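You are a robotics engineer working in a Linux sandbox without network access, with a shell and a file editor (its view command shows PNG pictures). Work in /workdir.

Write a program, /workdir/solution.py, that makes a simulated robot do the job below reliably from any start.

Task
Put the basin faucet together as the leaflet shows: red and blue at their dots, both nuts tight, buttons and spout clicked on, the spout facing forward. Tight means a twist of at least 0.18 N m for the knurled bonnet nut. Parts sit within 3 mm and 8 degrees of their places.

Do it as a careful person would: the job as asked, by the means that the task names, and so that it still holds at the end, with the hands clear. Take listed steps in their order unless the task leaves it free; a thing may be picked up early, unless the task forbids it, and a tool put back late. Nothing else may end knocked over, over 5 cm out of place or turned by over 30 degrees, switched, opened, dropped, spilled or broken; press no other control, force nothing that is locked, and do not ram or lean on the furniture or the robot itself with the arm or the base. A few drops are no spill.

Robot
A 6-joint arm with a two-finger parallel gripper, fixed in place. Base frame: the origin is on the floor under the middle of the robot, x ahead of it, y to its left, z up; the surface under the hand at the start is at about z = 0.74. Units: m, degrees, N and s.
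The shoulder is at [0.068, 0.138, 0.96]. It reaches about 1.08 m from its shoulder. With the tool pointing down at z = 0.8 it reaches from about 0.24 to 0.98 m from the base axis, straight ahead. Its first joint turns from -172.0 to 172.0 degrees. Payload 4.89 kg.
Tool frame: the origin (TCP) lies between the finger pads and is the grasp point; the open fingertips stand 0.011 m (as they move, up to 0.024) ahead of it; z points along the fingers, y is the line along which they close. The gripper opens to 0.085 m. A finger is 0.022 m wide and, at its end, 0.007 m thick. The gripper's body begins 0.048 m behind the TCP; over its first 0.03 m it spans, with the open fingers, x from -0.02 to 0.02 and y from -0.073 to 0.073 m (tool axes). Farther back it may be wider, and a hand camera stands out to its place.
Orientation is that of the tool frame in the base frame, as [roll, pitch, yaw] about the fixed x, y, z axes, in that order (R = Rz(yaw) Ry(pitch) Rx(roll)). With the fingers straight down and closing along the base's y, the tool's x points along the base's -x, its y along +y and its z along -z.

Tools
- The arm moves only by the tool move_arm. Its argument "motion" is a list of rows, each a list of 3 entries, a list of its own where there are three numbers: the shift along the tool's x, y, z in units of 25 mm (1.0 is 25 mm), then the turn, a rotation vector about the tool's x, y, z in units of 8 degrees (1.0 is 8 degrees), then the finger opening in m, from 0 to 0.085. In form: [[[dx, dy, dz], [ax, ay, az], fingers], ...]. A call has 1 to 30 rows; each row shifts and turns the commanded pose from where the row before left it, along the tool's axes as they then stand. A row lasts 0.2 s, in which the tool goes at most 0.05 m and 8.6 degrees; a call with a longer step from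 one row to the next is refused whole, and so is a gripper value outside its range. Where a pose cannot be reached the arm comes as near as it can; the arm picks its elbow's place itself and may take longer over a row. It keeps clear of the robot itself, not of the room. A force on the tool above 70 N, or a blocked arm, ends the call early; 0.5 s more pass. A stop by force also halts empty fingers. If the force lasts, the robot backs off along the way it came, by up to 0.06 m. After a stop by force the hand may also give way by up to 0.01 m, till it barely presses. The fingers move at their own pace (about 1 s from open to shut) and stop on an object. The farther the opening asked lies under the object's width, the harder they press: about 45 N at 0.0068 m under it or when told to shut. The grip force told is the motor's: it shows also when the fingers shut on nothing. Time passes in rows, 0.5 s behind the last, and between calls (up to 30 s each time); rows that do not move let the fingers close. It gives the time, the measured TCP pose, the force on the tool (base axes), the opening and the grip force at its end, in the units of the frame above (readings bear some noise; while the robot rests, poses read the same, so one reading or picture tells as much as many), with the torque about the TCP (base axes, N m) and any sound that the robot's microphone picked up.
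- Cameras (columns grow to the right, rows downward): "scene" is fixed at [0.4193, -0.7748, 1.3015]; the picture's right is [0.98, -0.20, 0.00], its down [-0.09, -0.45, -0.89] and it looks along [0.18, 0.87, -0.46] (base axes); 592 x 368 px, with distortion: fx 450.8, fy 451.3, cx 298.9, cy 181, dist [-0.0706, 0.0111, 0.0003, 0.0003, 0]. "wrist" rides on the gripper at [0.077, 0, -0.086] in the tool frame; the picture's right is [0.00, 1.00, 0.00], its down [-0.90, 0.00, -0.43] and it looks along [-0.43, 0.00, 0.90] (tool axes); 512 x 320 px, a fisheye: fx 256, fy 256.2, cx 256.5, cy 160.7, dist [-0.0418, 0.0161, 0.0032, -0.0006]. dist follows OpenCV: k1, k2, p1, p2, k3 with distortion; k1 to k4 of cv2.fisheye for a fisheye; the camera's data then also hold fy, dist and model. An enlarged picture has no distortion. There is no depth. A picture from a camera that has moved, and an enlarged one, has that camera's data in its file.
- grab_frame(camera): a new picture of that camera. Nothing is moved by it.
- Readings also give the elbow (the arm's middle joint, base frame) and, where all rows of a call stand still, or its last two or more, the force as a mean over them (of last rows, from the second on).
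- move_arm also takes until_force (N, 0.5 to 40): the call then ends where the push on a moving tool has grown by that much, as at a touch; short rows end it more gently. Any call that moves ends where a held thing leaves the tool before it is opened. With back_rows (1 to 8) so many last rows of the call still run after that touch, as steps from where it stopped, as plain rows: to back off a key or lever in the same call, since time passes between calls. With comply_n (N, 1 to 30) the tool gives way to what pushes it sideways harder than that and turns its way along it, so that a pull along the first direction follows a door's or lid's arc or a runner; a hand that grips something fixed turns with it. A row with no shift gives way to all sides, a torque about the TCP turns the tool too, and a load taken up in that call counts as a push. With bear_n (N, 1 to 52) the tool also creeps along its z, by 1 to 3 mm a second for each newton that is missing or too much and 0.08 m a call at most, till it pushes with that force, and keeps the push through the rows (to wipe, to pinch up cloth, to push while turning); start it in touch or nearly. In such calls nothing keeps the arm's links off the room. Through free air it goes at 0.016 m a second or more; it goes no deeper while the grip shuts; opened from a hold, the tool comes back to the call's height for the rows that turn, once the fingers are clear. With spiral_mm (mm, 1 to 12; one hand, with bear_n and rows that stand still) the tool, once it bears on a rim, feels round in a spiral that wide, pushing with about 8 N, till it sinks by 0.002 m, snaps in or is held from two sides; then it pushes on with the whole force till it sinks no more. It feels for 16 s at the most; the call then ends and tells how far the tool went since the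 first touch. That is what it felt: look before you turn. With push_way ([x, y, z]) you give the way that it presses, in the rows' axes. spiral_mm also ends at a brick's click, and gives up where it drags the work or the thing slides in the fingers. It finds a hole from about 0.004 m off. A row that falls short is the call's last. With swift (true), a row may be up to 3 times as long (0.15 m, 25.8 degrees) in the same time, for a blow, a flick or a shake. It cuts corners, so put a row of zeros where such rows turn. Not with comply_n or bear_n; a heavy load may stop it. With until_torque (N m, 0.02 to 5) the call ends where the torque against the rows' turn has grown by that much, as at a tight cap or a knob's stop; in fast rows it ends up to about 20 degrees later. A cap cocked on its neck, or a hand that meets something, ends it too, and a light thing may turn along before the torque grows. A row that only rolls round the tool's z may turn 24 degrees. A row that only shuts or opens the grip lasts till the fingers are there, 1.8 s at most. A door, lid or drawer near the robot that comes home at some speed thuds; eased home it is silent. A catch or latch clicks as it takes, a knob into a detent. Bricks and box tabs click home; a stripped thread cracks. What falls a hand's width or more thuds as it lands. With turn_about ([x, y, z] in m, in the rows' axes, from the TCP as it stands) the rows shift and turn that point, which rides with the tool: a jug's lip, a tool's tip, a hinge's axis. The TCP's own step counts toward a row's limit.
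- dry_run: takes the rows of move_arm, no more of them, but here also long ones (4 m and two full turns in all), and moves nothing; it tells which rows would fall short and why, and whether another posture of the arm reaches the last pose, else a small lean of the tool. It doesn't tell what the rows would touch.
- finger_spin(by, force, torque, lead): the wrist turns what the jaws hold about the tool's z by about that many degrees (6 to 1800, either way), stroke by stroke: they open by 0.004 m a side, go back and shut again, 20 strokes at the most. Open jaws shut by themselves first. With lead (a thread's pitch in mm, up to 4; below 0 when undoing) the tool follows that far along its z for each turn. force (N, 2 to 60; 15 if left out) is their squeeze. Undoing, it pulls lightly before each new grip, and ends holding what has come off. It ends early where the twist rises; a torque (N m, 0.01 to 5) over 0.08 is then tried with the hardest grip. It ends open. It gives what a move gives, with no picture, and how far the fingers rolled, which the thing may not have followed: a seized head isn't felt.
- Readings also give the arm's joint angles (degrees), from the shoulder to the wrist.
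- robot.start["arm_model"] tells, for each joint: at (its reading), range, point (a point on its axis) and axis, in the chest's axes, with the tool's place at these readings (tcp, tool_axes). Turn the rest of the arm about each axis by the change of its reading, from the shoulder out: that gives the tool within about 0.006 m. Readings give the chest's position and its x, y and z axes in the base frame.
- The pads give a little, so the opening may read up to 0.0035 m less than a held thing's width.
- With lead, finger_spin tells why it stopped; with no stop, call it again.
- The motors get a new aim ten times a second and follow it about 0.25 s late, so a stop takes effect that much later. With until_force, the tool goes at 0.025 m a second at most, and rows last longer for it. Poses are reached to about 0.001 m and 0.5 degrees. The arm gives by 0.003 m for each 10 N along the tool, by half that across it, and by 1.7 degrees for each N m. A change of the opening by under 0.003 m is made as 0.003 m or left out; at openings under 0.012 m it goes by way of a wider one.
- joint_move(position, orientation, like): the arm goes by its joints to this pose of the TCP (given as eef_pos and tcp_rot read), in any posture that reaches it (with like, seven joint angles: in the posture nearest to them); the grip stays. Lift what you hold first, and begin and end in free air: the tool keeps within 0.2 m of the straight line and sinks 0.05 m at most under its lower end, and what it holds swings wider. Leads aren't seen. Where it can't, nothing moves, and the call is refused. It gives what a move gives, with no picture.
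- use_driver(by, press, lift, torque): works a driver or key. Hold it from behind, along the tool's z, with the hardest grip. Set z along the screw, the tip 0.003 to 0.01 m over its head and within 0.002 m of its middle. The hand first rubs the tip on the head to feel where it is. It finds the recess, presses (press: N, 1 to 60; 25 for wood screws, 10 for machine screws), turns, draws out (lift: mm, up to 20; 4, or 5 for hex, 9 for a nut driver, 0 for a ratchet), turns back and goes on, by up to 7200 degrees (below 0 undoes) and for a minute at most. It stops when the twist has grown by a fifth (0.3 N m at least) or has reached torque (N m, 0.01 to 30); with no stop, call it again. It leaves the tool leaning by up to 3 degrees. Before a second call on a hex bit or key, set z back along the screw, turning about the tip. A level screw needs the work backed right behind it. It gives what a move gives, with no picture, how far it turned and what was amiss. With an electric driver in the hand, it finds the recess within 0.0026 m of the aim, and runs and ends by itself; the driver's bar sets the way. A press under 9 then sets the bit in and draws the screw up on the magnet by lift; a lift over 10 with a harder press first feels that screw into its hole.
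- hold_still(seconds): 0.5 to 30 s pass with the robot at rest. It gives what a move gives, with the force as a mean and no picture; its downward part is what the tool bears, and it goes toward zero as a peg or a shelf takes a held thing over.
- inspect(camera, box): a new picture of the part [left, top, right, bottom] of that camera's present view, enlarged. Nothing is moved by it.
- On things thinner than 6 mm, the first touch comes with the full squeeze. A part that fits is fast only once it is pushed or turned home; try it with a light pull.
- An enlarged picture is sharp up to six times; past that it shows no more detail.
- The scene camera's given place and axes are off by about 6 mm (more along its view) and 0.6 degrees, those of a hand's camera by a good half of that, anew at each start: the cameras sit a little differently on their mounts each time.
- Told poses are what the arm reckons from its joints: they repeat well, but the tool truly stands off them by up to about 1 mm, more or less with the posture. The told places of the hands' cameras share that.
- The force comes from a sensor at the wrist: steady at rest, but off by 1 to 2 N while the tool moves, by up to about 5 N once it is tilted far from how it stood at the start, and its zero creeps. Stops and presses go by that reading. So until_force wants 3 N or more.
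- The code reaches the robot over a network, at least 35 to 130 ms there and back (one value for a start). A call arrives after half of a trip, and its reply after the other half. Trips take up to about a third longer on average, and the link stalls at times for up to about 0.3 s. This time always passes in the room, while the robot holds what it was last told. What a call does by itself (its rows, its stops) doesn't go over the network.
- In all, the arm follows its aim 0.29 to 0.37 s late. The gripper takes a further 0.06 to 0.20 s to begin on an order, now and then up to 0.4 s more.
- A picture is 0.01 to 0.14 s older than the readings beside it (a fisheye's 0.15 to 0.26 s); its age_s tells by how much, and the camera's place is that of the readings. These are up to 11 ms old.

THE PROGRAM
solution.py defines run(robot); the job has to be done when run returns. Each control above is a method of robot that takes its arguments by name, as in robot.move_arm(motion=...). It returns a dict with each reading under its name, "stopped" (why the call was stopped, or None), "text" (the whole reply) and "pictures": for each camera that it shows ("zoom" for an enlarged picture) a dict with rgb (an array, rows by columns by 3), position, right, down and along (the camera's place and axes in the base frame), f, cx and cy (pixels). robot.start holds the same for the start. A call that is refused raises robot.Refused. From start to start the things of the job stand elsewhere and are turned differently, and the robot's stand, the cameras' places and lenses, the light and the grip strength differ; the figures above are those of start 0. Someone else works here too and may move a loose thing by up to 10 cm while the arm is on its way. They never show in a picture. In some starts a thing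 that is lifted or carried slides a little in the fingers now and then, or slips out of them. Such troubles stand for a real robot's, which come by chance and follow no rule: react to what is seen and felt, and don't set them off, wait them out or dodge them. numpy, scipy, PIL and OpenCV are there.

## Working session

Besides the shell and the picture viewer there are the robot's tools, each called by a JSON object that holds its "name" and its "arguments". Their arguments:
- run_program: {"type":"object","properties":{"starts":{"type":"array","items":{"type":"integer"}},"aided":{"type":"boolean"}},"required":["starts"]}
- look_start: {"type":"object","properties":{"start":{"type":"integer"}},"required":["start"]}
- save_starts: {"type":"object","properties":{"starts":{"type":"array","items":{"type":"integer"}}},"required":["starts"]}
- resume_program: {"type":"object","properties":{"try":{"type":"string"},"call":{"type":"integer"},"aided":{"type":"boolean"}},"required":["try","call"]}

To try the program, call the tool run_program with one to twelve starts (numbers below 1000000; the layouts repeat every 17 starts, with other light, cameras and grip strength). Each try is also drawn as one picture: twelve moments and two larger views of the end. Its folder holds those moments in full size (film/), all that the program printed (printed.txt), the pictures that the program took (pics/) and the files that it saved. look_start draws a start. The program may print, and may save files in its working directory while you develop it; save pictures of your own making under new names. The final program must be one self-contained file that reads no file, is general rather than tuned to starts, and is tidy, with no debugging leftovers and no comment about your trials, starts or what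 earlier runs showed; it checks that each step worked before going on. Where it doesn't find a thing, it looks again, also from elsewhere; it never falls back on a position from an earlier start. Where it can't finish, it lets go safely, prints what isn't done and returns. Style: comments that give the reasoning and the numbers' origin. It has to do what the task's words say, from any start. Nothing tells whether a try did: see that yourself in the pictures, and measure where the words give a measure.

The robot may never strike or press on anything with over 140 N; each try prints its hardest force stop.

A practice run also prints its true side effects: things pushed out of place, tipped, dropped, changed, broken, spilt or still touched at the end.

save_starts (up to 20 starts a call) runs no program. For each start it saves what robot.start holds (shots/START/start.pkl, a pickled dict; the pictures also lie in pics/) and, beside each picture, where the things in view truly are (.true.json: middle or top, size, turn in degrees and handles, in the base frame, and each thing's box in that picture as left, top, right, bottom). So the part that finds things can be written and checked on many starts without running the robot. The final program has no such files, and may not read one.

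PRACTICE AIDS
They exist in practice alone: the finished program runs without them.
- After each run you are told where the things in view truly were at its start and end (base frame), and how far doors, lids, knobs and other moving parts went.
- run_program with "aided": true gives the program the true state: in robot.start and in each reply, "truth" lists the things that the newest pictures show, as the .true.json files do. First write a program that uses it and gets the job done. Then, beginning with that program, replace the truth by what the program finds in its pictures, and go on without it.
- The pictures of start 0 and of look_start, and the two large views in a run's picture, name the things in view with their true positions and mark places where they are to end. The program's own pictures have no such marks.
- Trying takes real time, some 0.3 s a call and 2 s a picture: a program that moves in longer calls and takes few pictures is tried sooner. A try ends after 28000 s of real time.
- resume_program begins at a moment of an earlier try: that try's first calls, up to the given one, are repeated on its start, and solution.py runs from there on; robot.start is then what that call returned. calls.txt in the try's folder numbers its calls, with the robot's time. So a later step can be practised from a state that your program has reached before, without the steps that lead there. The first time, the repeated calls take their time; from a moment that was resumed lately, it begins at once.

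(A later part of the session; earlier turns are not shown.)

```bash
cd /workdir && wc -l src/*.py && cat src/a_geometry.py src/b_things.py
```

```text
  278 src/a_geometry.py
  130 src/b_things.py
    3 src/build.py
  229 src/c_vision.py
  238 src/d_search.py
  195 src/e_arm.py
   98 src/f_world.py
  210 src/g_scout.py
  227 src/h_hands.py
  248 src/i_job.py
 1856 total
"""Assemble the basin faucet of the leaflet with one arm and its hand camera.

Every thing is modelled by a few cylinders and boxes. The models are fitted to
pictures to find the things, to see how a part lies in the fingers and to check
that it sits; the same models keep the hand clear of what it must not touch.

Poses are 4 x 4 matrices in the robot's base frame, in metres. The sizes of the
things are in millimetres, measured in enlarged pictures and with the gripper.
"""
import contextlib
import functools
import itertools
from collections import namedtuple

import cv2
import numpy as np
from scipy.spatial import cKDTree
from scipy.spatial.transform import Rotation

MM = 0.001
TABLE = 0.74  # height of the work surface, as the task gives it
X, Y, Z = np.eye(3)


class Setback(Exception):
    """A step went wrong in a way that a fresh look and another try may mend."""


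# ---------------------------------------------------------------- geometry

def unit(v):
    return v / (np.linalg.norm(v, axis=-1, keepdims=True) + 1e-12)


def pose(rotation=np.eye(3), position=(0, 0, 0)):
    matrix = np.eye(4)
    matrix[:3, :3], matrix[:3, 3] = rotation, position
    return matrix


def shift(vector):
    return pose(position=vector)


def twist(motion):
    """The pose for six numbers: a shift, then a rotation vector in radians."""
    return pose(cv2.Rodrigues(np.array(motion[3:], float))[0], motion[:3])


def turn(axis, degrees):
    return twist(np.r_[0, 0, 0, axis * np.radians(degrees)])


def about(point, motion):
    """A turn carried out about a point instead of the origin."""
    return shift(point) @ motion @ shift(-point)


def untwist(matrix):
    return np.r_[matrix[:3, 3], Rotation.from_matrix(matrix[:3, :3]).as_rotvec()]


def inverse(matrix):
    return pose(matrix[:3, :3].T, -matrix[:3, :3].T @ matrix[:3, 3])


def carry(matrix, points):
    return points @ matrix[:3, :3].T + matrix[:3, 3]


def angle(a, b):
    return np.degrees(np.arccos(np.clip(unit(a) @ unit(b), -1, 1)))


def heading(vector):
    return np.degrees(np.arctan2(vector[1], vector[0]))


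def skew_of(place, seat, period):
    """By how many degrees a pose is turned about z from a seat, for a thing that repeats with that period."""
    return period and (heading(place[:3, 0]) - heading(seat[:3, 0]) + period / 2) % period - period / 2


def height_of(place):
    """How many mm a point or a pose lies over the table."""
    return ((place[2, 3] if place.ndim == 2 else place[2]) - TABLE) / MM


def axes_along(z):
    """Right-handed axes whose third is z."""
    x = unit(np.cross(Y if abs(z[1]) < 0.9 else X, z))
    return np.column_stack([x, np.cross(z, x), z])


def spaced(low, high, step):
    """Evenly spread values at most step apart that keep off both ends."""
    count = max(1, int(np.ceil((high - low) / step)))
    return low + (np.arange(count) + 0.5) * (high - low) / count


def circle(radius, step):
    """Unit vectors round the z axis, about step apart on a circle of that radius."""
    turns = spaced(0, 2 * np.pi, min(step / radius, np.pi / 4))
    return np.column_stack([np.cos(turns), np.sin(turns), 0 * turns])


# ------------------------------------------------------------------ solids

# What a pixel may show, as bits. Chrome counts as grey where it mirrors the
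# ceiling or the walls; elsewhere it takes on the colour of the table.
GREEN, GREY, WOOD, BRASS, RED, BLUE, BLACK = (1 << bit for bit in range(7))

# radii is None for a box, else the radius at the lower and the upper end; rims
# tells which ends show an edge; bore is the radius of a hole along the axis.
Solid = namedtuple("Solid", "frame half paint radii rims bore")


def bar(start, end, radius, paint, taper=0, rims=(0, 1), bore=0):
    """A cylinder, or with taper a cone that widens by so much, between two points."""
    start, end = np.array(start) * MM, np.array(end) * MM
    frame = pose(axes_along(unit(end - start)), (start + end) / 2)
    radii = np.array([radius, radius + taper]) * MM
    half = [radii.mean(), radii.mean(), np.linalg.norm(end - start) / 2]
    return Solid(frame, half, paint, radii, rims, bore * MM)


def drum(radius, low, high, paint, at=(0, 0), **details):
    return bar((*at, low), (*at, high), radius, paint, **details)


def box(xs, ys, zs, paint, rims=(0, 1)):
    low, high = np.sort([xs, ys, zs]).T * MM
    return Solid(shift((low + high) / 2), (high - low) / 2, paint, None, rims, 0)


def creases(solid, step):
    """Yield points on a solid's sharp edges, and the edges' directions there."""
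    for end in solid.rims:
        height = Z * solid.half[2] * (2 * end - 1)
        if solid.radii is not None:
            for radius in filter(None, (solid.radii[end], solid.bore)):
                out = circle(radius, step)
                yield out * radius + height, np.cross(Z, out)
            continue
        for axis, side in itertools.product((0, 1), (-1, 1)):
            way, out = np.eye(3)[axis], np.eye(3)[1 - axis] * side
            along = spaced(-solid.half[axis], solid.half[axis], step)[:, None]
            yield along * way + out * solid.half + height, 0 * along + way
    if solid.radii is None and len(solid.rims) == 2:
        along = spaced(-solid.half[2], solid.half[2], step)[:, None]
        for corner in itertools.product((-1, 1), (-1, 1), (0,)):
            yield along * Z + solid.half * corner, 0 * along + Z


def skin(solid, step=3 * MM):
    """Points all over a solid's surface."""
    ticks = [np.linspace(-h, h, int(2 * h / step) + 2) for h in solid.half]
    grid = np.stack(np.meshgrid(*ticks), -1).reshape(-1, 3)
    grid = grid[np.isclose(abs(grid), solid.half).any(1)]
    if solid.radii is not None:
        radius = np.interp(grid[:, 2], ticks[2][[0, -1]], solid.radii)
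        reach = np.hypot(grid[:, 0], grid[:, 1]) + 1e-9
        side = np.isclose(abs(grid[:, :2]), solid.half[0]).any(1)
        grid[:, :2] *= np.where(side | (reach > radius), radius / reach, 1)[:, None]
    return carry(solid.frame, grid)


class Shape:
    """A union of solids in its own frame; grain is the spacing of its samples."""

    def __init__(self, solids, grain=1.5):
        self.solids, self.grain = solids, grain * MM
        self.axes = np.array([s.frame[:3, :3] for s in solids])
        self.centres = np.array([s.frame[:3, 3] for s in solids])
        self.half = np.array([s.half for s in solids])
        self.round = np.array([s.radii is not None for s in solids])
        self.paint = np.array([s.paint for s in solids])
        self.bore = np.array([s.bore for s in solids])
        signs = np.array(list(itertools.product((-1, 1), repeat=3)))
        self.corners = np.vstack([carry(s.frame, signs * s.half) for s in solids])
        self.middle = (self.corners.min(0) + self.corners.max(0)) / 2
        self.radius = np.linalg.norm(self.corners - self.middle, axis=1).max()

    def skin(self):
        return np.vstack([skin(s) for s in self.solids])

    def creases(self):
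        return [(carry(s.frame, points), ways @ s.frame[:3, :3].T)
                for s in self.solids for points, ways in creases(s, self.grain)]

    def edges(self, eye):
        """Points and directions of the creases and of the outline as seen from eye."""
        found = list(self.creases)
        for solid in self.solids:
            if solid.radii is None:
                continue
            x, y, z = carry(inverse(solid.frame), eye)
            slope = np.diff(solid.radii)[0] / (2 * solid.half[2])
            # The outline of a cone is where its tangent plane holds the eye.
            cosine = (solid.half[0] + slope * z) / np.hypot(x, y)
            if abs(cosine) >= 1:
                continue
            along = spaced(-solid.half[2], solid.half[2], self.grain)[:, None]
            for side in np.arctan2(y, x) + np.arccos(cosine) * np.array([-1, 1]):
                out = np.array([np.cos(side), np.sin(side), 0])
                way = Z + slope * out
                found.append((carry(solid.frame, out * solid.half[0] + along * way),
                              0 * along + solid.frame[:3, :3] @ unit(way)))
        return found

    def distance(self, points):
        """How far each point lies outside the shape (inside: below zero)."""
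        local = abs((points - self.centres[:, None]) @ self.axes)
        flat = local[self.round]
        flat[..., 0], flat[..., 1] = np.hypot(flat[..., 0], flat[..., 1]), 0
        local[self.round] = flat
        over = local - self.half[:, None]
        outside = np.linalg.norm(np.maximum(over, 0), axis=-1)
        return (outside + np.minimum(over.max(-1), 0)).min(0)

    def cast(self, eye, rays, grow=0.0):
        """How far each ray goes till it meets the grown shape (inf: never), and which solid."""
        start = (eye - self.centres[:, None]) @ self.axes
        way = rays @ self.axes + 1e-12
        half = np.maximum(self.half[:, None] + grow, 1e-5)
        middle, spread = -start / way, half / abs(way)
        # For a cylinder one circle takes the place of the two pairs of side planes.
        o, d = start[self.round, :, :2], way[self.round, :, :2]
        speed = (d * d).sum(-1, keepdims=True)
        nearest = -(o * d).sum(-1, keepdims=True) / speed
        room = half[self.round, :, :1] ** 2 - ((o + nearest * d) ** 2).sum(-1, keepdims=True)
        middle[self.round, :, :2] = nearest
        spread[self.round, :, :2] = np.sign(room) * np.sqrt(abs(room) / speed)
        enter, leave = (middle - spread).max(-1), (middle + spread).min(-1)
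        depth = np.where((enter < leave) & (enter > 0), enter, np.inf)
        return depth.min(0), depth.argmin(0)

    def surface(self, points, solid):
        """The normals at points on these solids, and whether each lies in a bore."""
        local = np.einsum("ni,nij->nj", points - self.centres[solid], self.axes[solid])
        face = (abs(local) - self.half[solid]).argmax(1)
        reach = np.hypot(local[:, 0], local[:, 1])
        normals = np.eye(3)[face] * np.sign(local)
        side = self.round[solid] & (reach > self.half[solid, 0] - 1e-6)
        normals[side] = unit(local[side] * [1, 1, 0])
        return np.einsum("nij,nj->ni", self.axes[solid], normals), reach < self.bore[solid]


class Body(namedtuple("Body", "shape pose")):
    """A shape at a place."""

    def at(self, place):
        return Body(self.shape, place)

    def middle(self):
        return carry(self.pose, self.shape.middle)

    def skin(self):
        return carry(self.pose, self.shape.skin)

    def distance(self, points):
        return self.shape.distance(carry(inverse(self.pose), points))

    def cast(self, eye, rays, grow=0.0):
        return self.shape.cast(carry(inverse(self.pose), eye), rays @ self.pose[:3, :3], grow)


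def first_hit(bodies, eye, rays, grow):
    """How far each ray goes till it meets one of the bodies."""
    depth = np.full(len(rays), np.inf)
    for body in bodies:
        aside = np.linalg.norm(np.cross(body.middle() - eye, rays), axis=1)
        near = aside < body.shape.radius + grow
        if near.any():
            depth[near] = np.minimum(depth[near], body.cast(eye, rays[near], grow)[0])
    return depth


# -------------------------------------------------------------- the things
# Each part has its origin in the middle of its foot and z along its axis.

# A line in a part on which both pads can bear, the part's width across it, and
# the steps in degrees in which the closing direction can go round that line.
Hold = namedtuple("Hold", "start end width step")


class Part(Shape):
    """A piece of the kit.

    mark is the paint by which it is first noticed and the size of that patch;
    period is the turn about z after which it is the same again (0: it is round);
    fingertips is their height on it in the working grip, from above on the first hold.
    """

    def __init__(self, solids, mark, period, holds, fingertips, grain=1):
        super().__init__(solids, grain)
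        self.mark, self.size, self.period, self.fingertips = mark[0], mark[1] * MM, period, fingertips * MM
        self.holds = [Hold(np.array(a) * MM, np.array(b) * MM, width * MM, step) for a, b, width, step in holds]


def upright_hold(low, high, width, step=15):
    return (0, 0, low), (0, 0, high), width, step


def bevelled(radius, low, high, bevel, paint, rims=(0, 1), at=(0, 0), bore=0, underbore=0):
    """A cylinder whose upper edge is cut off at 45 degrees, with the holes in its top and its foot."""
    return [drum(radius, low, high - bevel, paint, at, rims=rims, bore=underbore),
            drum(radius, high - bevel, high, paint, at, taper=-bevel, rims=(1,), bore=bore)]


def cartridge(colour):
    """A body with a coloured band, a neck, a square stem for the handle and a pin for the button."""
    solids = [drum(9.9, 0, 4.3, 0, rims=(0,)), drum(9.9, 4.3, 16.2, colour), drum(9.9, 16.2, 20.7, BRASS, rims=(1,)),
              *bevelled(7, 20.7, 37.1, 1.3, BRASS), box((-4.4, 4.4), (-4.4, 4.4), (37.1, 52.3), BRASS),
              *bevelled(2.9, 52.3, 60, 1.5, BRASS)]
    return Part(solids, (BRASS, 16), 90, [upright_hold(38, 52, 8.8, 90), upright_hold(1, 20, 19.8)], 39)


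def handle():
    """A square hub with a square hole and four arms that end in knobs."""
    solids = [box((-10.3, 10.3), (-10.3, 10.3), (0, 15.4), GREY)._replace(bore=5.5 * MM),
              box((-5, 5), (-5, 5), (14, 15.4), 0, rims=(1,))]
    for way in (X, Y, -X, -Y):
        a, b, c, d, e = (reach * way + 8 * Z for reach in (10, 20.3, 23, 25.5, 28.4))
        solids += [bar(a, b, 3.6, GREY, rims=()), bar(b, c, 3.4, GREY, taper=2.1, rims=()),
                   bar(c, d, 5.5, GREY), bar(d, e, 5.5, GREY, taper=-3, rims=(1,))]
    return Part(solids, (GREY, 40), 90, [upright_hold(5.5, 10.5, 56.8, 90)], 2)


def spout():
    """A tube that rises from its socket, runs 98 mm along x and turns down to the nozzle."""
    quarter = np.linspace(0, np.pi / 2, 5)
    line = ([(0, 0, 26.8)] + [(25.7 - 25.7 * np.cos(a), 0, 61.5 + 25.7 * np.sin(a)) for a in quarter]
            + [(82.1 + 15.7 * np.sin(a), 0, 71.5 + 15.7 * np.cos(a)) for a in quarter] + [(97.8, 0, 55.3)])
    solids = [*bevelled(14.8, 0, 26.8, 3.2, GREY, underbore=11.6), drum(12.1, 43.7, 55.3, GREY, at=(97.8, 0)),
              *(bar(a, b, 11.3, GREY, rims=()) for a, b in zip(line, line[1:]))]
    holds = [upright_hold(31, 66, 22.6, 180), upright_hold(31, 66, 22.6), ((23, 0, 87.2), (84, 0, 87.2), 22.6, 15)]
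    return Part(solids, (GREY, 23), 360, holds, 36, grain=2)


# The base has x from the left socket to the right one and its front at -y.
SOCKETS = ((-100, 0), (100, 0))
DOTS = ((-100, -38), (100, -38))
POST, GUIDE = (0, -6), (0, 27)


def base():
    solids = [box((-150, 150), (-44.5, 44.5), (0, 20), WOOD, rims=()),
              box((-128, 128), (-30, 36), (20, 30), GREY, rims=()),
              box((-172, 172), (-11, 11), (0, 6), 0, rims=()),
              drum(16, 30, 34, 0, at=POST, rims=()), *bevelled(9, 34, 60, 2, BRASS, at=POST, rims=(1,)),
              drum(6.7, 30, 53.6, 0, at=GUIDE, rims=(1,))]
    for socket, dot in zip(SOCKETS, DOTS):
        solids += [*bevelled(14.3, 30, 54.4, 0.9, BRASS, rims=(), at=socket, bore=12),
                   drum(4.6, 20, 21, RED | BLUE, at=dot, rims=(1,))]
    return Shape(solids, grain=1)


BASE = base()
HOLDER = (-83.5, 0)  # where the lift rod stands on the spout rest
REST = Shape([box((-94.6, 94.6), (-29.8, 29.8), (0, 11.5), WOOD),
              box((27.8, 57), (-21.8, 21.8), (11.5, 55.2), WOOD, rims=(1,)),
              drum(8.1, 11.5, 32, GREY, at=HOLDER, rims=(1,)), drum(9.1, 11.5, 29.5, GREY, at=(-55.5, 0), rims=(1,))],
             grain=3)
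CARTRIDGE = {colour: cartridge(colour) for colour in (RED, BLUE)}
BUTTON = {colour: Part(bevelled(9, 0, 10.8, 2.1, colour), (colour, 18), 0, [upright_hold(0, 8.7, 18)], 2)
          for colour in (RED, BLUE)}
NUT = Part([drum(17.7, 0, 12, BRASS, rims=(0,), bore=14.5), drum(17.7, 12, 15.4, BRASS, rims=(1,), bore=7.6)],
           (BRASS, 36), 0, [upright_hold(0, 15.4, 36.4)], 3, grain=1.5)
COVER = Part(bevelled(21.9, 0, 40.2, 2, GREY, bore=7.7, underbore=19.5), (GREY, 40), 0,
             [upright_hold(0, 38, 43.7)], 22, grain=1.5)
HANDLE = handle()
SEAL = Part([drum(15.5, 0, 8, BLACK, bore=9.5)], (BLACK, 30), 0, [upright_hold(0, 8, 31)], 1.5)
SPOUT = spout()
SPAN = np.array([0.049, 0, 0.087])  # the middle of the spout's level run
ROD = Part([drum(2.3, 0, 67, GREY, rims=(0,)), *bevelled(6.9, 67, 81.3, 2.2, GREY)], (GREY, 14), 0,
           [upright_hold(67, 79, 13.7)], 64)

# Large things come first: once found, they explain patches that small ones might be taken for.
KIT = {"spout": SPOUT, "lift rod": ROD, "hot cover": COVER, "cold cover": COVER, "hot nut": NUT, "cold nut": NUT,
       "hot cartridge": CARTRIDGE[RED], "cold cartridge": CARTRIDGE[BLUE], "hot button": BUTTON[RED],
       "cold button": BUTTON[BLUE], "seal": SEAL, "hot handle": HANDLE, "cold handle": HANDLE}


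def squeezed_seal(closing):
    """The seal as it looks between pads that close along this direction: 24 mm wide, but as long as before."""
    return Shape([drum(12, 0, 8, BLACK, at=side * np.cross(closing, Z)[:2], bore=6) for side in (-3.5, 3.5)])


PADS = Shape([box((-10.6, 10.6), (side * 42.5, side * 44.2), (-25.7, 11.7), 0) for side in (-1, 1)], grain=1)


def fingertip(width):
    """How far the fingertips stand ahead of the TCP; they swing on links 57 mm long."""
    return 0.011 + 0.94 * (np.sqrt(0.0571 ** 2 - (width / 2 - 0.0049) ** 2) - 0.043)


@functools.lru_cache
def gripper(width):
    """The gripper in the tool frame: two fingers, their knuckles and links, palm, coupling, camera and wrist."""
    half, tip = width / 2 / MM, fingertip(width) / MM
    span = max(half + 31, 64)
    limbs = ((11, half, half + 7.5, tip - 37, tip), (14, half, half + 22, tip - 50, tip - 36), (20, 8, span, -50, tip - 50))
    return Shape([*(box((-x, x), (side * inner, side * outer), zs, 0) for x, inner, outer, *zs in limbs for side in (-1, 1)),
                  box((-20, 20), (-span, span), (-100, -48), 0), drum(42, -150, -70, 0),
                  box((30, 105), (-22, 22), (-135, -72), 0), drum(45, -290, -150, 0)])
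```

```bash
cd /workdir && cat src/c_vision.py src/d_search.py
```

```text
# ------------------------------------------------------------------ vision

# Where each paint lies in the plane of log(red / green) and log(blue / green),
# counted from the table's own colour so that the light's cast drops out. Light
# and shade stretch each paint from a point to a line.
PAINT_LINES = {GREEN: ((-0.15, 0.02), (0.02, 0)), GREY: ((0.02, 0.21), (0.25, 0.02)),
               WOOD: ((0.38, -0.1), (0.56, -0.4)), BRASS: ((0.22, -0.45), (0.5, -1.4)),
               RED: ((0.95, 0), (1.5, 0)), BLUE: ((-0.2, 0.45), (-0.6, 0.66))}


def tones(rgb, blur):
    """Log brightness and the two log colour ratios of each pixel."""
    logs = np.log(cv2.GaussianBlur(rgb.astype(np.float32), (0, 0), blur) + 4)
    return np.dstack([logs.mean(2), logs[..., 0] - logs[..., 1], logs[..., 2] - logs[..., 1]])


def table_colour(pictures):
    """The colour ratios of the table: the most common among the greenish pixels."""
    ratios = np.vstack([tones(p["rgb"], 1)[::4, ::4, 1:].reshape(-1, 2) for p in pictures])
    ratios = ratios[(ratios < -0.04).all(1)]
    colour = np.median(ratios, 0)
    for _ in range(4):
        colour = ratios[np.linalg.norm(ratios - colour, axis=1) < 0.06].mean(0)
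    return colour


def camera_pose(picture):
    axes = np.column_stack([picture[key] for key in ("right", "down", "along")])
    return pose(Rotation.from_matrix(axes).as_matrix(), picture["position"])


class Lens:
    """What the pictures of the hand camera share: its error of mounting and its colour cast."""

    def __init__(self, green):
        self.mount, self.green = np.eye(4), green


class View:
    """An enlarged picture, which is a plain pinhole picture, with the hand that shows in it."""

    def __init__(self, picture, lens, tool, width):
        self.told, self.lens = camera_pose(picture), lens
        self.f, self.centre = picture["f"], np.array([picture["cx"], picture["cy"]])
        self.size = np.array(picture["rgb"].shape[1::-1])
        self.hand = Body(Shape(gripper(round(width + 0.002, 3)).solids[:-2]), tool)
        # Chrome often differs from the table in colour alone, so colour counts double.
        self.tones = tones(picture["rgb"], 0.8) * np.float32([1, 2, 2])
        smooth = tones(picture["rgb"], 1.1)
        ratios, gaps = smooth[..., 1:] - np.float32(lens.green), []
        for a, b in np.float32(list(PAINT_LINES.values())):
            share = np.clip((ratios - a) @ (b - a) / ((b - a) @ (b - a)), 0, 1)
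            gaps.append(np.linalg.norm(ratios - a - share[..., None] * (b - a), axis=2))
        self.paint = np.uint8(list(PAINT_LINES))[np.argmin(gaps, 0)]
        # Black rubber is about a third as bright as the table; what is tinged green may be mere shadow.
        green = self.paint == GREEN
        level = np.median(smooth[green, 0] if green.any() else smooth[..., 0])
        self.paint[(self.paint & (GREEN | GREY) > 0) & (smooth[..., 0] < level - 0.55 - 0.15 * green)] |= BLACK
        coarse = np.stack(np.meshgrid(*(spaced(0, size, 6) for size in self.size)), -1)
        depth = self.hand.cast(self.eye, self.rays(coarse.reshape(-1, 2)), 1.5 * MM)[0]
        hidden = np.uint8(np.isfinite(depth)).reshape(coarse.shape[:2])
        self.paint[cv2.resize(hidden, self.size, interpolation=cv2.INTER_NEAREST) > 0] = 0

    @property
    def pose(self):
        return self.told @ self.lens.mount

    @property
    def eye(self):
        return self.pose[:3, 3]

    def pixels(self, points):
        local = carry(inverse(self.pose), points)
        return self.centre + self.f * local[..., :2] / np.maximum(local[..., 2:], 1e-3)

    def rays(self, pixels):
        return unit(np.c_[(pixels - self.centre) / self.f, np.ones(len(pixels))]) @ self.pose[:3, :3].T

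    def within(self, pixels):
        return ((pixels >= 1) & (pixels <= self.size - 2)).all(-1)

    def shows(self, points, others):
        """Which points lie in the picture, clear of the hand and of the other bodies."""
        rays = points - self.eye
        depth = first_hit([self.hand, *others], self.eye, unit(rays), 1 * MM)
        return self.within(self.pixels(points)) & (depth > np.linalg.norm(rays, axis=1) - 2 * MM)

    def paint_at(self, points):
        """The paint bits that the picture shows at these points; 0 outside it or behind the hand."""
        pixels = self.pixels(points)
        column, row = np.moveaxis(np.clip(pixels + 0.5, 0, self.size - 1).astype(int), -1, 0)
        return self.paint[row, column] * self.within(pixels)


def paint_template(view, body, others):
    """Points on a body and on the table round it, with the paints that they should show."""
    eye, middle, shape = view.eye, body.middle(), body.shape
    step = max(shape.grain, shape.radius / 40)
    ticks = spaced(-shape.radius - 4 * step, shape.radius + 4 * step, step)
    grid = np.stack(np.meshgrid(ticks, ticks, [0]), -1).reshape(-1, 3)
    rays = unit(middle + grid @ axes_along(unit(middle - eye)).T - eye)
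    depth, solid = body.cast(eye, rays)
    hit = np.isfinite(depth)
    points = eye + rays[hit] * depth[hit, None]
    normals, hollow = shape.surface(carry(inverse(body.pose), points), solid[hit])
    normals = normals @ body.pose[:3, :3].T
    mirrored = rays[hit, 2] - 2 * (rays[hit] * normals).sum(1) * normals[:, 2]
    paints = shape.paint[solid[hit]]
    telling = (paints > 0) & ~hollow & ((paints != GREY) | (mirrored > 0.2)) & view.shows(points, others)
    gap = cv2.distanceTransform(np.uint8(~hit).reshape(len(ticks), -1), cv2.DIST_L2, 3).ravel()
    rim = rays[(gap > 1.5) & (gap < 3.5)]
    rim = eye + rim[np.isinf(first_hit(others, eye, rim, 2 * MM))] * np.linalg.norm(middle - eye)
    return np.vstack([points[telling], rim]), np.r_[paints[telling], np.full(len(rim), GREEN)]


def paint_match(views, body, others, shifts=np.zeros((1, 3))):
    """How well the colours fit the body, from 0 to 1, for each of these shifts of it.

    Every paint of the body has to fit, however little there is of it, and so has
    the table round it: the result is the geometric mean over them. A paint that
    can't be seen at all counts against the body, unseen table doesn't.
    """
    groups = [GREEN, *sorted(set(body.shape.paint) - {0})]
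    good, count = np.ones((len(groups), len(shifts))), np.full((len(groups), len(shifts)), 4.0)
    good[0] = 4
    for view in views:
        points, paints = paint_template(view, body, others)
        for index, paint in enumerate(groups):
            some = points[paints == paint]
            seen = view.paint_at(some[::len(some) // 80 + 1, None] + shifts)
            weight = len(some) / max(1, len(seen))
            count[index] += weight * (seen > 0).sum(0)
            good[index] += weight * (seen & paint > 0).sum(0)
    return np.exp(np.log(good / count).mean(0))


def edge_samples(view, body, others, reach):
    """The body's visible edges and the steps of tone that the picture shows across them.

    Returns the points, the direction across each, and for each a row of offsets
    up to reach with the strength (0 to 1) of a step at that offset.
    """
    eye = view.eye
    found = body.shape.edges(carry(inverse(body.pose), eye))
    points = carry(body.pose, np.vstack([points for points, _ in found]))
    ways = np.vstack([ways for _, ways in found]) @ body.pose[:3, :3].T
    rays, depth = unit(points - eye), np.linalg.norm(points - eye, axis=1)
    across = np.cross(ways, rays)
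    keep = ((np.linalg.norm(across, axis=1) > 0.3) & view.shows(points, others)
            & (body.cast(eye, rays, -0.4 * MM)[0] > depth - 1 * MM))
    points, ways, across = points[keep], ways[keep], unit(across[keep])
    if not keep.any():
        return points, across, np.zeros((0, 1)), np.zeros((0, 1))
    step = max(depth.mean() / view.f, reach / 14)
    offsets = np.arange(-round(reach / step) - 2, round(reach / step) + 3) * step
    # Three rows side by side along the edge: steps that run another way wash out.
    profile = 0
    for along in (-0.7 * MM, 0, 0.7 * MM):
        row = (points + along * ways)[:, None] + offsets[:, None] * across[:, None]
        profile += cv2.remap(view.tones, np.float32(view.pixels(row)), None, cv2.INTER_LINEAR,
                             borderMode=cv2.BORDER_REPLICATE) / 3
    rise = np.linalg.norm(profile[:, 2:] - profile[:, :-2], axis=2)
    left, peak, right = rise[:, :-2], rise[:, 1:-1], rise[:, 2:]
    summit = (peak > left) & (peak >= right)
    between = summit * (left - right) / np.minimum(2 * (left - 2 * peak + right), -1e-6)
    # A step of 0.08, some four times the grain of a poor picture, counts half.
    return points, across, offsets[2:-2] + between * step, summit * peak ** 2 / (peak ** 2 + 0.08 ** 2)


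def edge_match(views, body, others):
    """The share of the body's visible edges that the pictures bear out."""
    support = [[]]
    for view in views:
        _, _, offsets, strength = edge_samples(view, body, others, 1.5 * MM)
        spread = np.hypot(0.3 * MM, 0.7 * np.linalg.norm(body.middle() - view.eye) / view.f)
        support.append((strength * np.exp(-0.5 * (offsets / spread) ** 2)).max(1))
    return np.concatenate(support).sum() / (sum(map(len, support)) + 10)


def freedom(shifts, turns, axes=np.eye(3)):
    """The ways in which a fit may move a body: how far (mm, degrees) along and about these axes."""
    scales = np.r_[np.multiply(shifts, MM), np.radians(turns)]
    return (np.kron(np.eye(2), axes) * scales)[:, scales > 0]


ON_TABLE = freedom((5, 5, 0), (0, 0, 10))
ANY_WAY = freedom((5, 5, 5), (10, 10, 10))


def fit(views, body, others, free, reach, mount_free=np.zeros((6, 0))):
    """Move the body, by about reach at most, till its edges lie on those of the pictures.

    Chrome and threads show many false edges. So each point is drawn to all steps
    near it, the less the farther they are, and that nearness narrows round by round.
    With mount_free the camera's mounting is fitted too, on the body and on the
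    open pads: only things at two distances tell a tilt of it from a shift.
    """
    if not views:
        return body
    lens = views[0].lens
    last = np.hypot(0.15 * MM, 0.6 * np.mean([np.linalg.norm(body.middle() - v.eye) / v.f for v in views]))
    total = np.zeros(free.shape[1] + mount_free.shape[1])
    for spreads in np.geomspace(max(reach / 2, last), last, 16).reshape(4, 4):
        middle, rows = body.middle(), []
        pads = [(view, Body(PADS, view.hand.pose)) for view in views[:3] if mount_free.size]
        for view, subject in [(view, body) for view in views] + pads:
            points, across, offsets, strength = edge_samples(view, subject, others, 2.5 * spreads[0])
            moved = np.c_[across, np.cross(points - middle, across)] @ free * (subject is body)
            local, normal = carry(inverse(view.pose), points), across @ view.pose[:3, :3]
            slopes = np.c_[moved, -np.c_[normal, np.cross(local, normal)] @ mount_free]
            rows.append((slopes, offsets, strength))
        change = 0 * total
        for spread in spreads:
            # The points' errors are far from independent, so each counts a tenth
            # against the wish to move no farther than free suggests.
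            matrix, vector = np.eye(len(total)), -total
            for slopes, offsets, strength in rows:
                pull = strength * np.exp(-0.5 * ((offsets - (slopes @ change)[:, None]) / spread) ** 2)
                pull *= 0.1 / spread ** 2 / (pull.sum(1, keepdims=True) + 0.2)
                matrix += slopes.T * pull.sum(1) @ slopes
                vector = vector + slopes.T @ (pull * offsets).sum(1)
            change = np.linalg.solve(matrix, vector)
        total += change
        own, mount = np.split(change, [free.shape[1]])
        body = body.at(about(middle, twist(free @ own)) @ body.pose)
        lens.mount = lens.mount @ twist(mount_free @ mount)
    return body


# ------------------------------------------------------------ finding things

CELL = 4 * MM  # the maps of the table have cells this wide


def square(centre, reach, step=CELL):
    """A level grid of points round a centre, as rows by columns by 3."""
    ticks = np.arange(-round(reach / step), round(reach / step) + 1) * step
    return centre + np.stack(np.meshgrid(ticks, ticks, [0]), -1)[:, :, 0]


def disc(diameter):
    cells = int(diameter / CELL) | 1
    return cv2.getStructuringElement(cv2.MORPH_ELLIPSE, (cells, cells))


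def paint_share(views, points, paint):
    """For each point, the share of the views that show this paint there."""
    seen = np.array([view.paint_at(points) for view in views])
    return np.float32((seen & paint > 0).sum(0) / ((seen > 0).sum(0) + 0.5))


def footprint(bodies, grid, margin):
    """Which cells of a grid lie under the bodies, or within margin of that."""
    mask = np.zeros(grid.shape[:2], np.uint8)
    for body in bodies:
        for solid in body.shape.corners.reshape(-1, 8, 3):
            cells = (carry(body.pose, solid) - grid[0, 0])[:, :2] / CELL
            cv2.fillConvexPoly(mask, cv2.convexHull(np.int32(cells.round())), 1)
    return cv2.dilate(mask, disc(2 * margin)) > 0


def peaks(score, grid, apart, count):
    """The best points of a map that lie so far apart, down to a quarter of the very best."""
    score, found = score.copy(), []
    least = max(score.max() / 4, 0.02)
    while len(found) < count and score.max() > least:
        found.append(grid[np.unravel_index(score.argmax(), score.shape)])
        score[np.linalg.norm(grid - found[-1], axis=-1) < apart] = 0
    return found


def patches(views, grid, paint, size, allowed, count):
    """Where patches of a paint, about size across, lie on the grid's level."""
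    share = paint_share(views, grid, paint) * allowed
    inner, outer = (cv2.GaussianBlur(share, (0, 0), factor * size / CELL) for factor in (0.3, 1))
    return peaks((inner - outer) * allowed, grid, 0.8 * size, count)


def best_views(views, point, count=5):
    """The views that show a point, those that show it largest first."""
    showing = [view for view in views if view.paint_at(point)]
    return sorted(showing, key=lambda view: np.linalg.norm(point - view.eye) / view.f)[:count]


def best_shift(views, body, others, shifts):
    """The body at the shift where the colours fit best, and how well they do."""
    scores = paint_match(views, body, others, shifts)
    # The top is flat where colour can't tell, so take the middle of it.
    top = shifts[scores > 0.99 * scores.max()].mean(0)
    return scores.max(), body.at(shift(top) @ body.pose)


def resting(shape, attitude, point, floor=TABLE):
    """The shape in that attitude with its middle over a point and its lowest spot on the floor."""
    middle, lowest = carry(attitude, shape.middle), carry(attitude, shape.skin)[:, 2].min()
    return Body(shape, shift([point[0] - middle[0], point[1] - middle[1], floor - lowest]) @ attitude)


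def search(views, shape, spots, attitudes, reach, others):
    """Try the attitudes at each spot and up to reach from it; the results, best first."""
    shifts = square(np.zeros(3), reach, max(reach / 10, 1.5 * MM)).reshape(-1, 3)
    found = [best_shift(best_views(views, spot), resting(shape, attitude, spot), others, shifts)
             for spot in spots for attitude in attitudes]
    return sorted(found, key=lambda result: -result[0])


def yaws(span, step):
    return [turn(Z, degrees) for degrees in np.arange(0, span, step)]


def quality(views, body, others):
    """How well the pictures bear a body out, by colours and edges together; 0 to 1."""
    return np.sqrt(paint_match(views, body, others)[0] * edge_match(views, body, others))


# A thing that is where the model has it scores 0.5 to 0.9, and look-alikes stay under 0.5. Wide
# views show small parts poorly, so there even a faint likeness is worth a closer look.
FAINT, LIKELY, SURE = 0.31, 0.45, 0.6


def best_fit(views, guesses, others, free, reach):
    """Fit each guess; the quality and the body of the best."""
    fitted = [fit(views, guess, others, free, reach) for guess in guesses]
    return max(((quality(views, body, others), body) for body in fitted), key=lambda result: result[0],
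               default=(0, None))


def upright(body):
    return body.pose[2, 2] > np.cos(np.radians(12))


def refit(views, guesses, others, reach=3 * MM):
    """Like best_fit for guesses of one attitude; what stands flat on the table is kept so."""
    flat = abs(guesses[0].pose[2, 2]) > 0.9999 and abs(guesses[0].skin()[:, 2].min() - TABLE) < 0.1 * MM
    return best_fit(views, guesses, others, ON_TABLE if flat else ANY_WAY, reach)


def fallen_attitudes(part):
    """How a part may have come to rest other than upright, in groups that are tried as one."""
    lying = [yaw @ turn(Y, 90) @ turn(Z, 45) for yaw in yaws(360, 20)]
    return [lying, [turn(X, 180)]] if part in (NUT, COVER, *BUTTON.values()) else [lying]


def find_part(views, part, spots, others, fallen):
    """The quality and the body of the best fit of a small part at any of the spots."""
    standing = [] if part is ROD else [yaws(part.period or 1, 15)]
    found = [(0, None)]
    for spot, attitudes in itertools.product(spots, standing + fallen_attitudes(part) * fallen):
        near = best_views(views, spot)
        guesses = search(near, part, [spot], attitudes, max(0.012, 0.8 * part.radius * fallen), others)
        # Colour tells little about the turn of a square stem, so the edges have to choose among several.
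        if guesses[0][0] > 0.25:
            found.append(refit(near, [body for _, body in guesses[:3:2] + guesses[1::3][:2]], others))
    return max(found, key=lambda result: result[0])


def find_rest(views, table, others):
    spots = patches(views, table.grid + 0.012 * Z, WOOD, 0.08, table.top & ~footprint(others, table.grid, 0.01), 2)
    guesses = search(views, REST, spots, yaws(360, 15), 0.06, others)
    return best_fit(views, [body for _, body in guesses[:3]], others, ON_TABLE, 0.01)


def base_guess(views, table):
    """The base, from two patches of brass on wood that lie as far apart as its sockets."""
    wood = cv2.blur(paint_share(views, table.grid + 0.02 * Z, WOOD), (25, 25)) > 0.1
    spots = patches(views, table.grid + 0.045 * Z, BRASS, 0.026, table.top & wood, 12)
    found = [result for left, right in itertools.permutations(spots, 2)
             if abs(np.linalg.norm(right - left) - (SOCKETS[1][0] - SOCKETS[0][0]) * MM) < 0.02
             for result in search(views, BASE, [(left + right) / 2],
                                  [turn(Z, heading(right - left) + more) for more in (-3, 0, 3)], 0.012, [])]
    return max(found, key=lambda result: result[0], default=(0, None))


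def calibrate(views, base):
    """Fit the base together with the camera's mounting, which is off by about 3 mm and 0.3 degrees."""
    # The colours tell how far each view sees the base aside: what turns with the hand is the camera's share.
    slopes, asides = [], []
    for view in views:
        across = view.pose[:3, :2].T
        seen = best_shift([view], base, [], square(np.zeros(3), 0.015, MM).reshape(-1, 3)[:, :2] @ across)[1]
        slopes.append(np.c_[across[:, :2], -np.eye(2)])
        asides.append(across @ (seen.middle() - base.middle()))
    own, mount = np.linalg.lstsq(np.vstack(slopes), np.concatenate(asides), rcond=None)[0].reshape(2, 2)
    base, views[0].lens.mount = base.at(shift([*own, 0]) @ base.pose), views[0].lens.mount @ shift([*mount, 0])
    for reach in (5 * MM, 3 * MM, 1.5 * MM):
        base = fit(views, base, [], ON_TABLE, reach, freedom((3, 3, 3), (0.4, 0.4, 0.4)))
    return base


def grey_streaks(views, points, others):
    """For each point of a lattice, the share of the views that show a narrow grey streak there."""
    grey, seen = np.zeros((2, *points.shape[:3]), np.float32)
    for view in views:
        # Grey areas much wider than the tube are the leaflet, the plate or a cover; they tell nothing.
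        size = int(0.034 * view.f / np.linalg.norm(points.mean((0, 1, 2)) - view.eye)) | 1
        dull = np.float32((view.paint & GREY > 0) | (view.paint == 0))
        kernel = cv2.getStructuringElement(cv2.MORPH_ELLIPSE, (size + 8, size + 8))
        telling = (cv2.dilate(np.uint8(cv2.blur(dull, (size, size)) > 0.85), kernel) == 0) & (view.paint > 0)
        # The streak lies on the tube's upper side, some 5 mm over its axis.
        pixels = np.float32(view.pixels(points + 5 * MM * Z)).reshape(-1, points.shape[2], 2)
        for total, layer in ((grey, dull * telling), (seen, np.float32(telling))):
            layer = cv2.GaussianBlur(layer, (0, 0), size / 10)
            total += cv2.remap(layer, pixels, None, cv2.INTER_LINEAR).reshape(total.shape)
    volume = grey / np.maximum(seen, 3)
    for body in others:
        near = np.linalg.norm(points - body.middle(), axis=-1) < body.shape.radius
        volume[near] *= body.distance(points[near]) > 5 * MM
    return volume


def spout_guesses(views, table, centre, others, count):
    """Poses of the spout, which may lie any way up, in which its tube runs through grey streaks."""
    points = square(np.r_[centre[:2], TABLE], 0.22) + np.arange(0, 0.14, CELL)[:, None, None, None] * Z
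    # A streak that under a third of the views show counts against a pose; the table does so firmly.
    volume = grey_streaks(views, points, others) * table.at(table.top, points) - 0.3
    volume[:2] = -1
    stretches = [(s.frame, spaced(-s.half[2], s.half[2], 0.012)) for s in SPOUT.solids if s.half[2] > 3 * MM]
    axis = np.vstack([carry(frame, along[:, None] * Z) for frame, along in stretches] + [[0, 0, 0], [0.098, 0, 0.044]])
    ways = np.vstack([0 * along[:, None] + frame[:3, 2] for frame, along in stretches] + [-Z, -Z])

    def score(rotations, places):
        cells = ((axis - SPAN) @ rotations.swapaxes(-1, -2) + places[..., None, :] - points[0, 0, 0]) / CELL
        column, row, level = np.moveaxis(np.clip(cells + 0.5, 0, np.array(volume.shape[::-1]) - 1).astype(int), -1, 0)
        # Upright stretches mirror the table and tell nothing; the two end faces show when they face up.
        rise = rotations[..., 2, :] @ ways.T
        weights = np.c_[1.05 - rise[:, :-2] ** 2, 2 * np.maximum(rise[:, -2:], 0)]
        afloat = np.maximum(level.min(-1) * CELL - 0.025, 0)
        return (weights * volume[level, row, column]).sum(-1) - 200 * afloat

    # Try many turns about the likeliest points, then let the best of them climb.
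    spots = peaks(volume + 0.3, points, 0.012, 60)
    if not spots:
        return []
    random = np.random.default_rng(0)
    turns = Rotation.random(6000, random).as_matrix()
    rotations = np.vstack([turns[np.argsort(-score(turns, spot))[:10]] for spot in spots])
    places = np.repeat(spots, 10, axis=0)
    scores = score(rotations, places)
    for size in np.geomspace(1, 0.15, 200):
        nudges = random.normal(0, size, (len(places), 6))
        tried = Rotation.from_rotvec(0.15 * nudges[:, :3]).as_matrix() @ rotations, places + 5 * MM * nudges[:, 3:]
        new = score(*tried)
        better = new > scores
        rotations[better], places[better], scores[better] = tried[0][better], tried[1][better], new[better]
    guesses = []
    for index in np.argsort(-scores):
        place = pose(rotations[index], places[index]) @ shift(-SPAN)
        if len(guesses) < count and all(abs(carry(place, axis) - carry(g.pose, axis)).max() > 0.012 for g in guesses):
            guesses.append(Body(SPOUT, place))
    return guesses


def find_spout(views, table, centre, others):
    """The quality and the body of the best fit of the spout near a point."""
    found = best_fit(views, spout_guesses(views, table, centre, others, 10), others, ANY_WAY, 6 * MM)
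    if found[1] is None or found[0] > SURE:
        return found
    # Of a standing spout only the level run shows as a streak, so try every way to hang the rest from that.
    guesses = []
    for flip, swing in itertools.product((0, 180), range(0, 360, 10)):
        guess = found[1].at(found[1].pose @ about(SPAN, turn(Z, flip) @ turn(X, swing)))
        skin = guess.skin()[::7]
        if abs(skin[:, 2].min() - TABLE) < 0.02 and min(body.distance(skin).min() for body in others) > -0.01:
            guesses.append(fit(views, guess, others, ANY_WAY, 12 * MM))
    return best_fit(views, [found[1], *guesses], others, ANY_WAY, 4 * MM)
```

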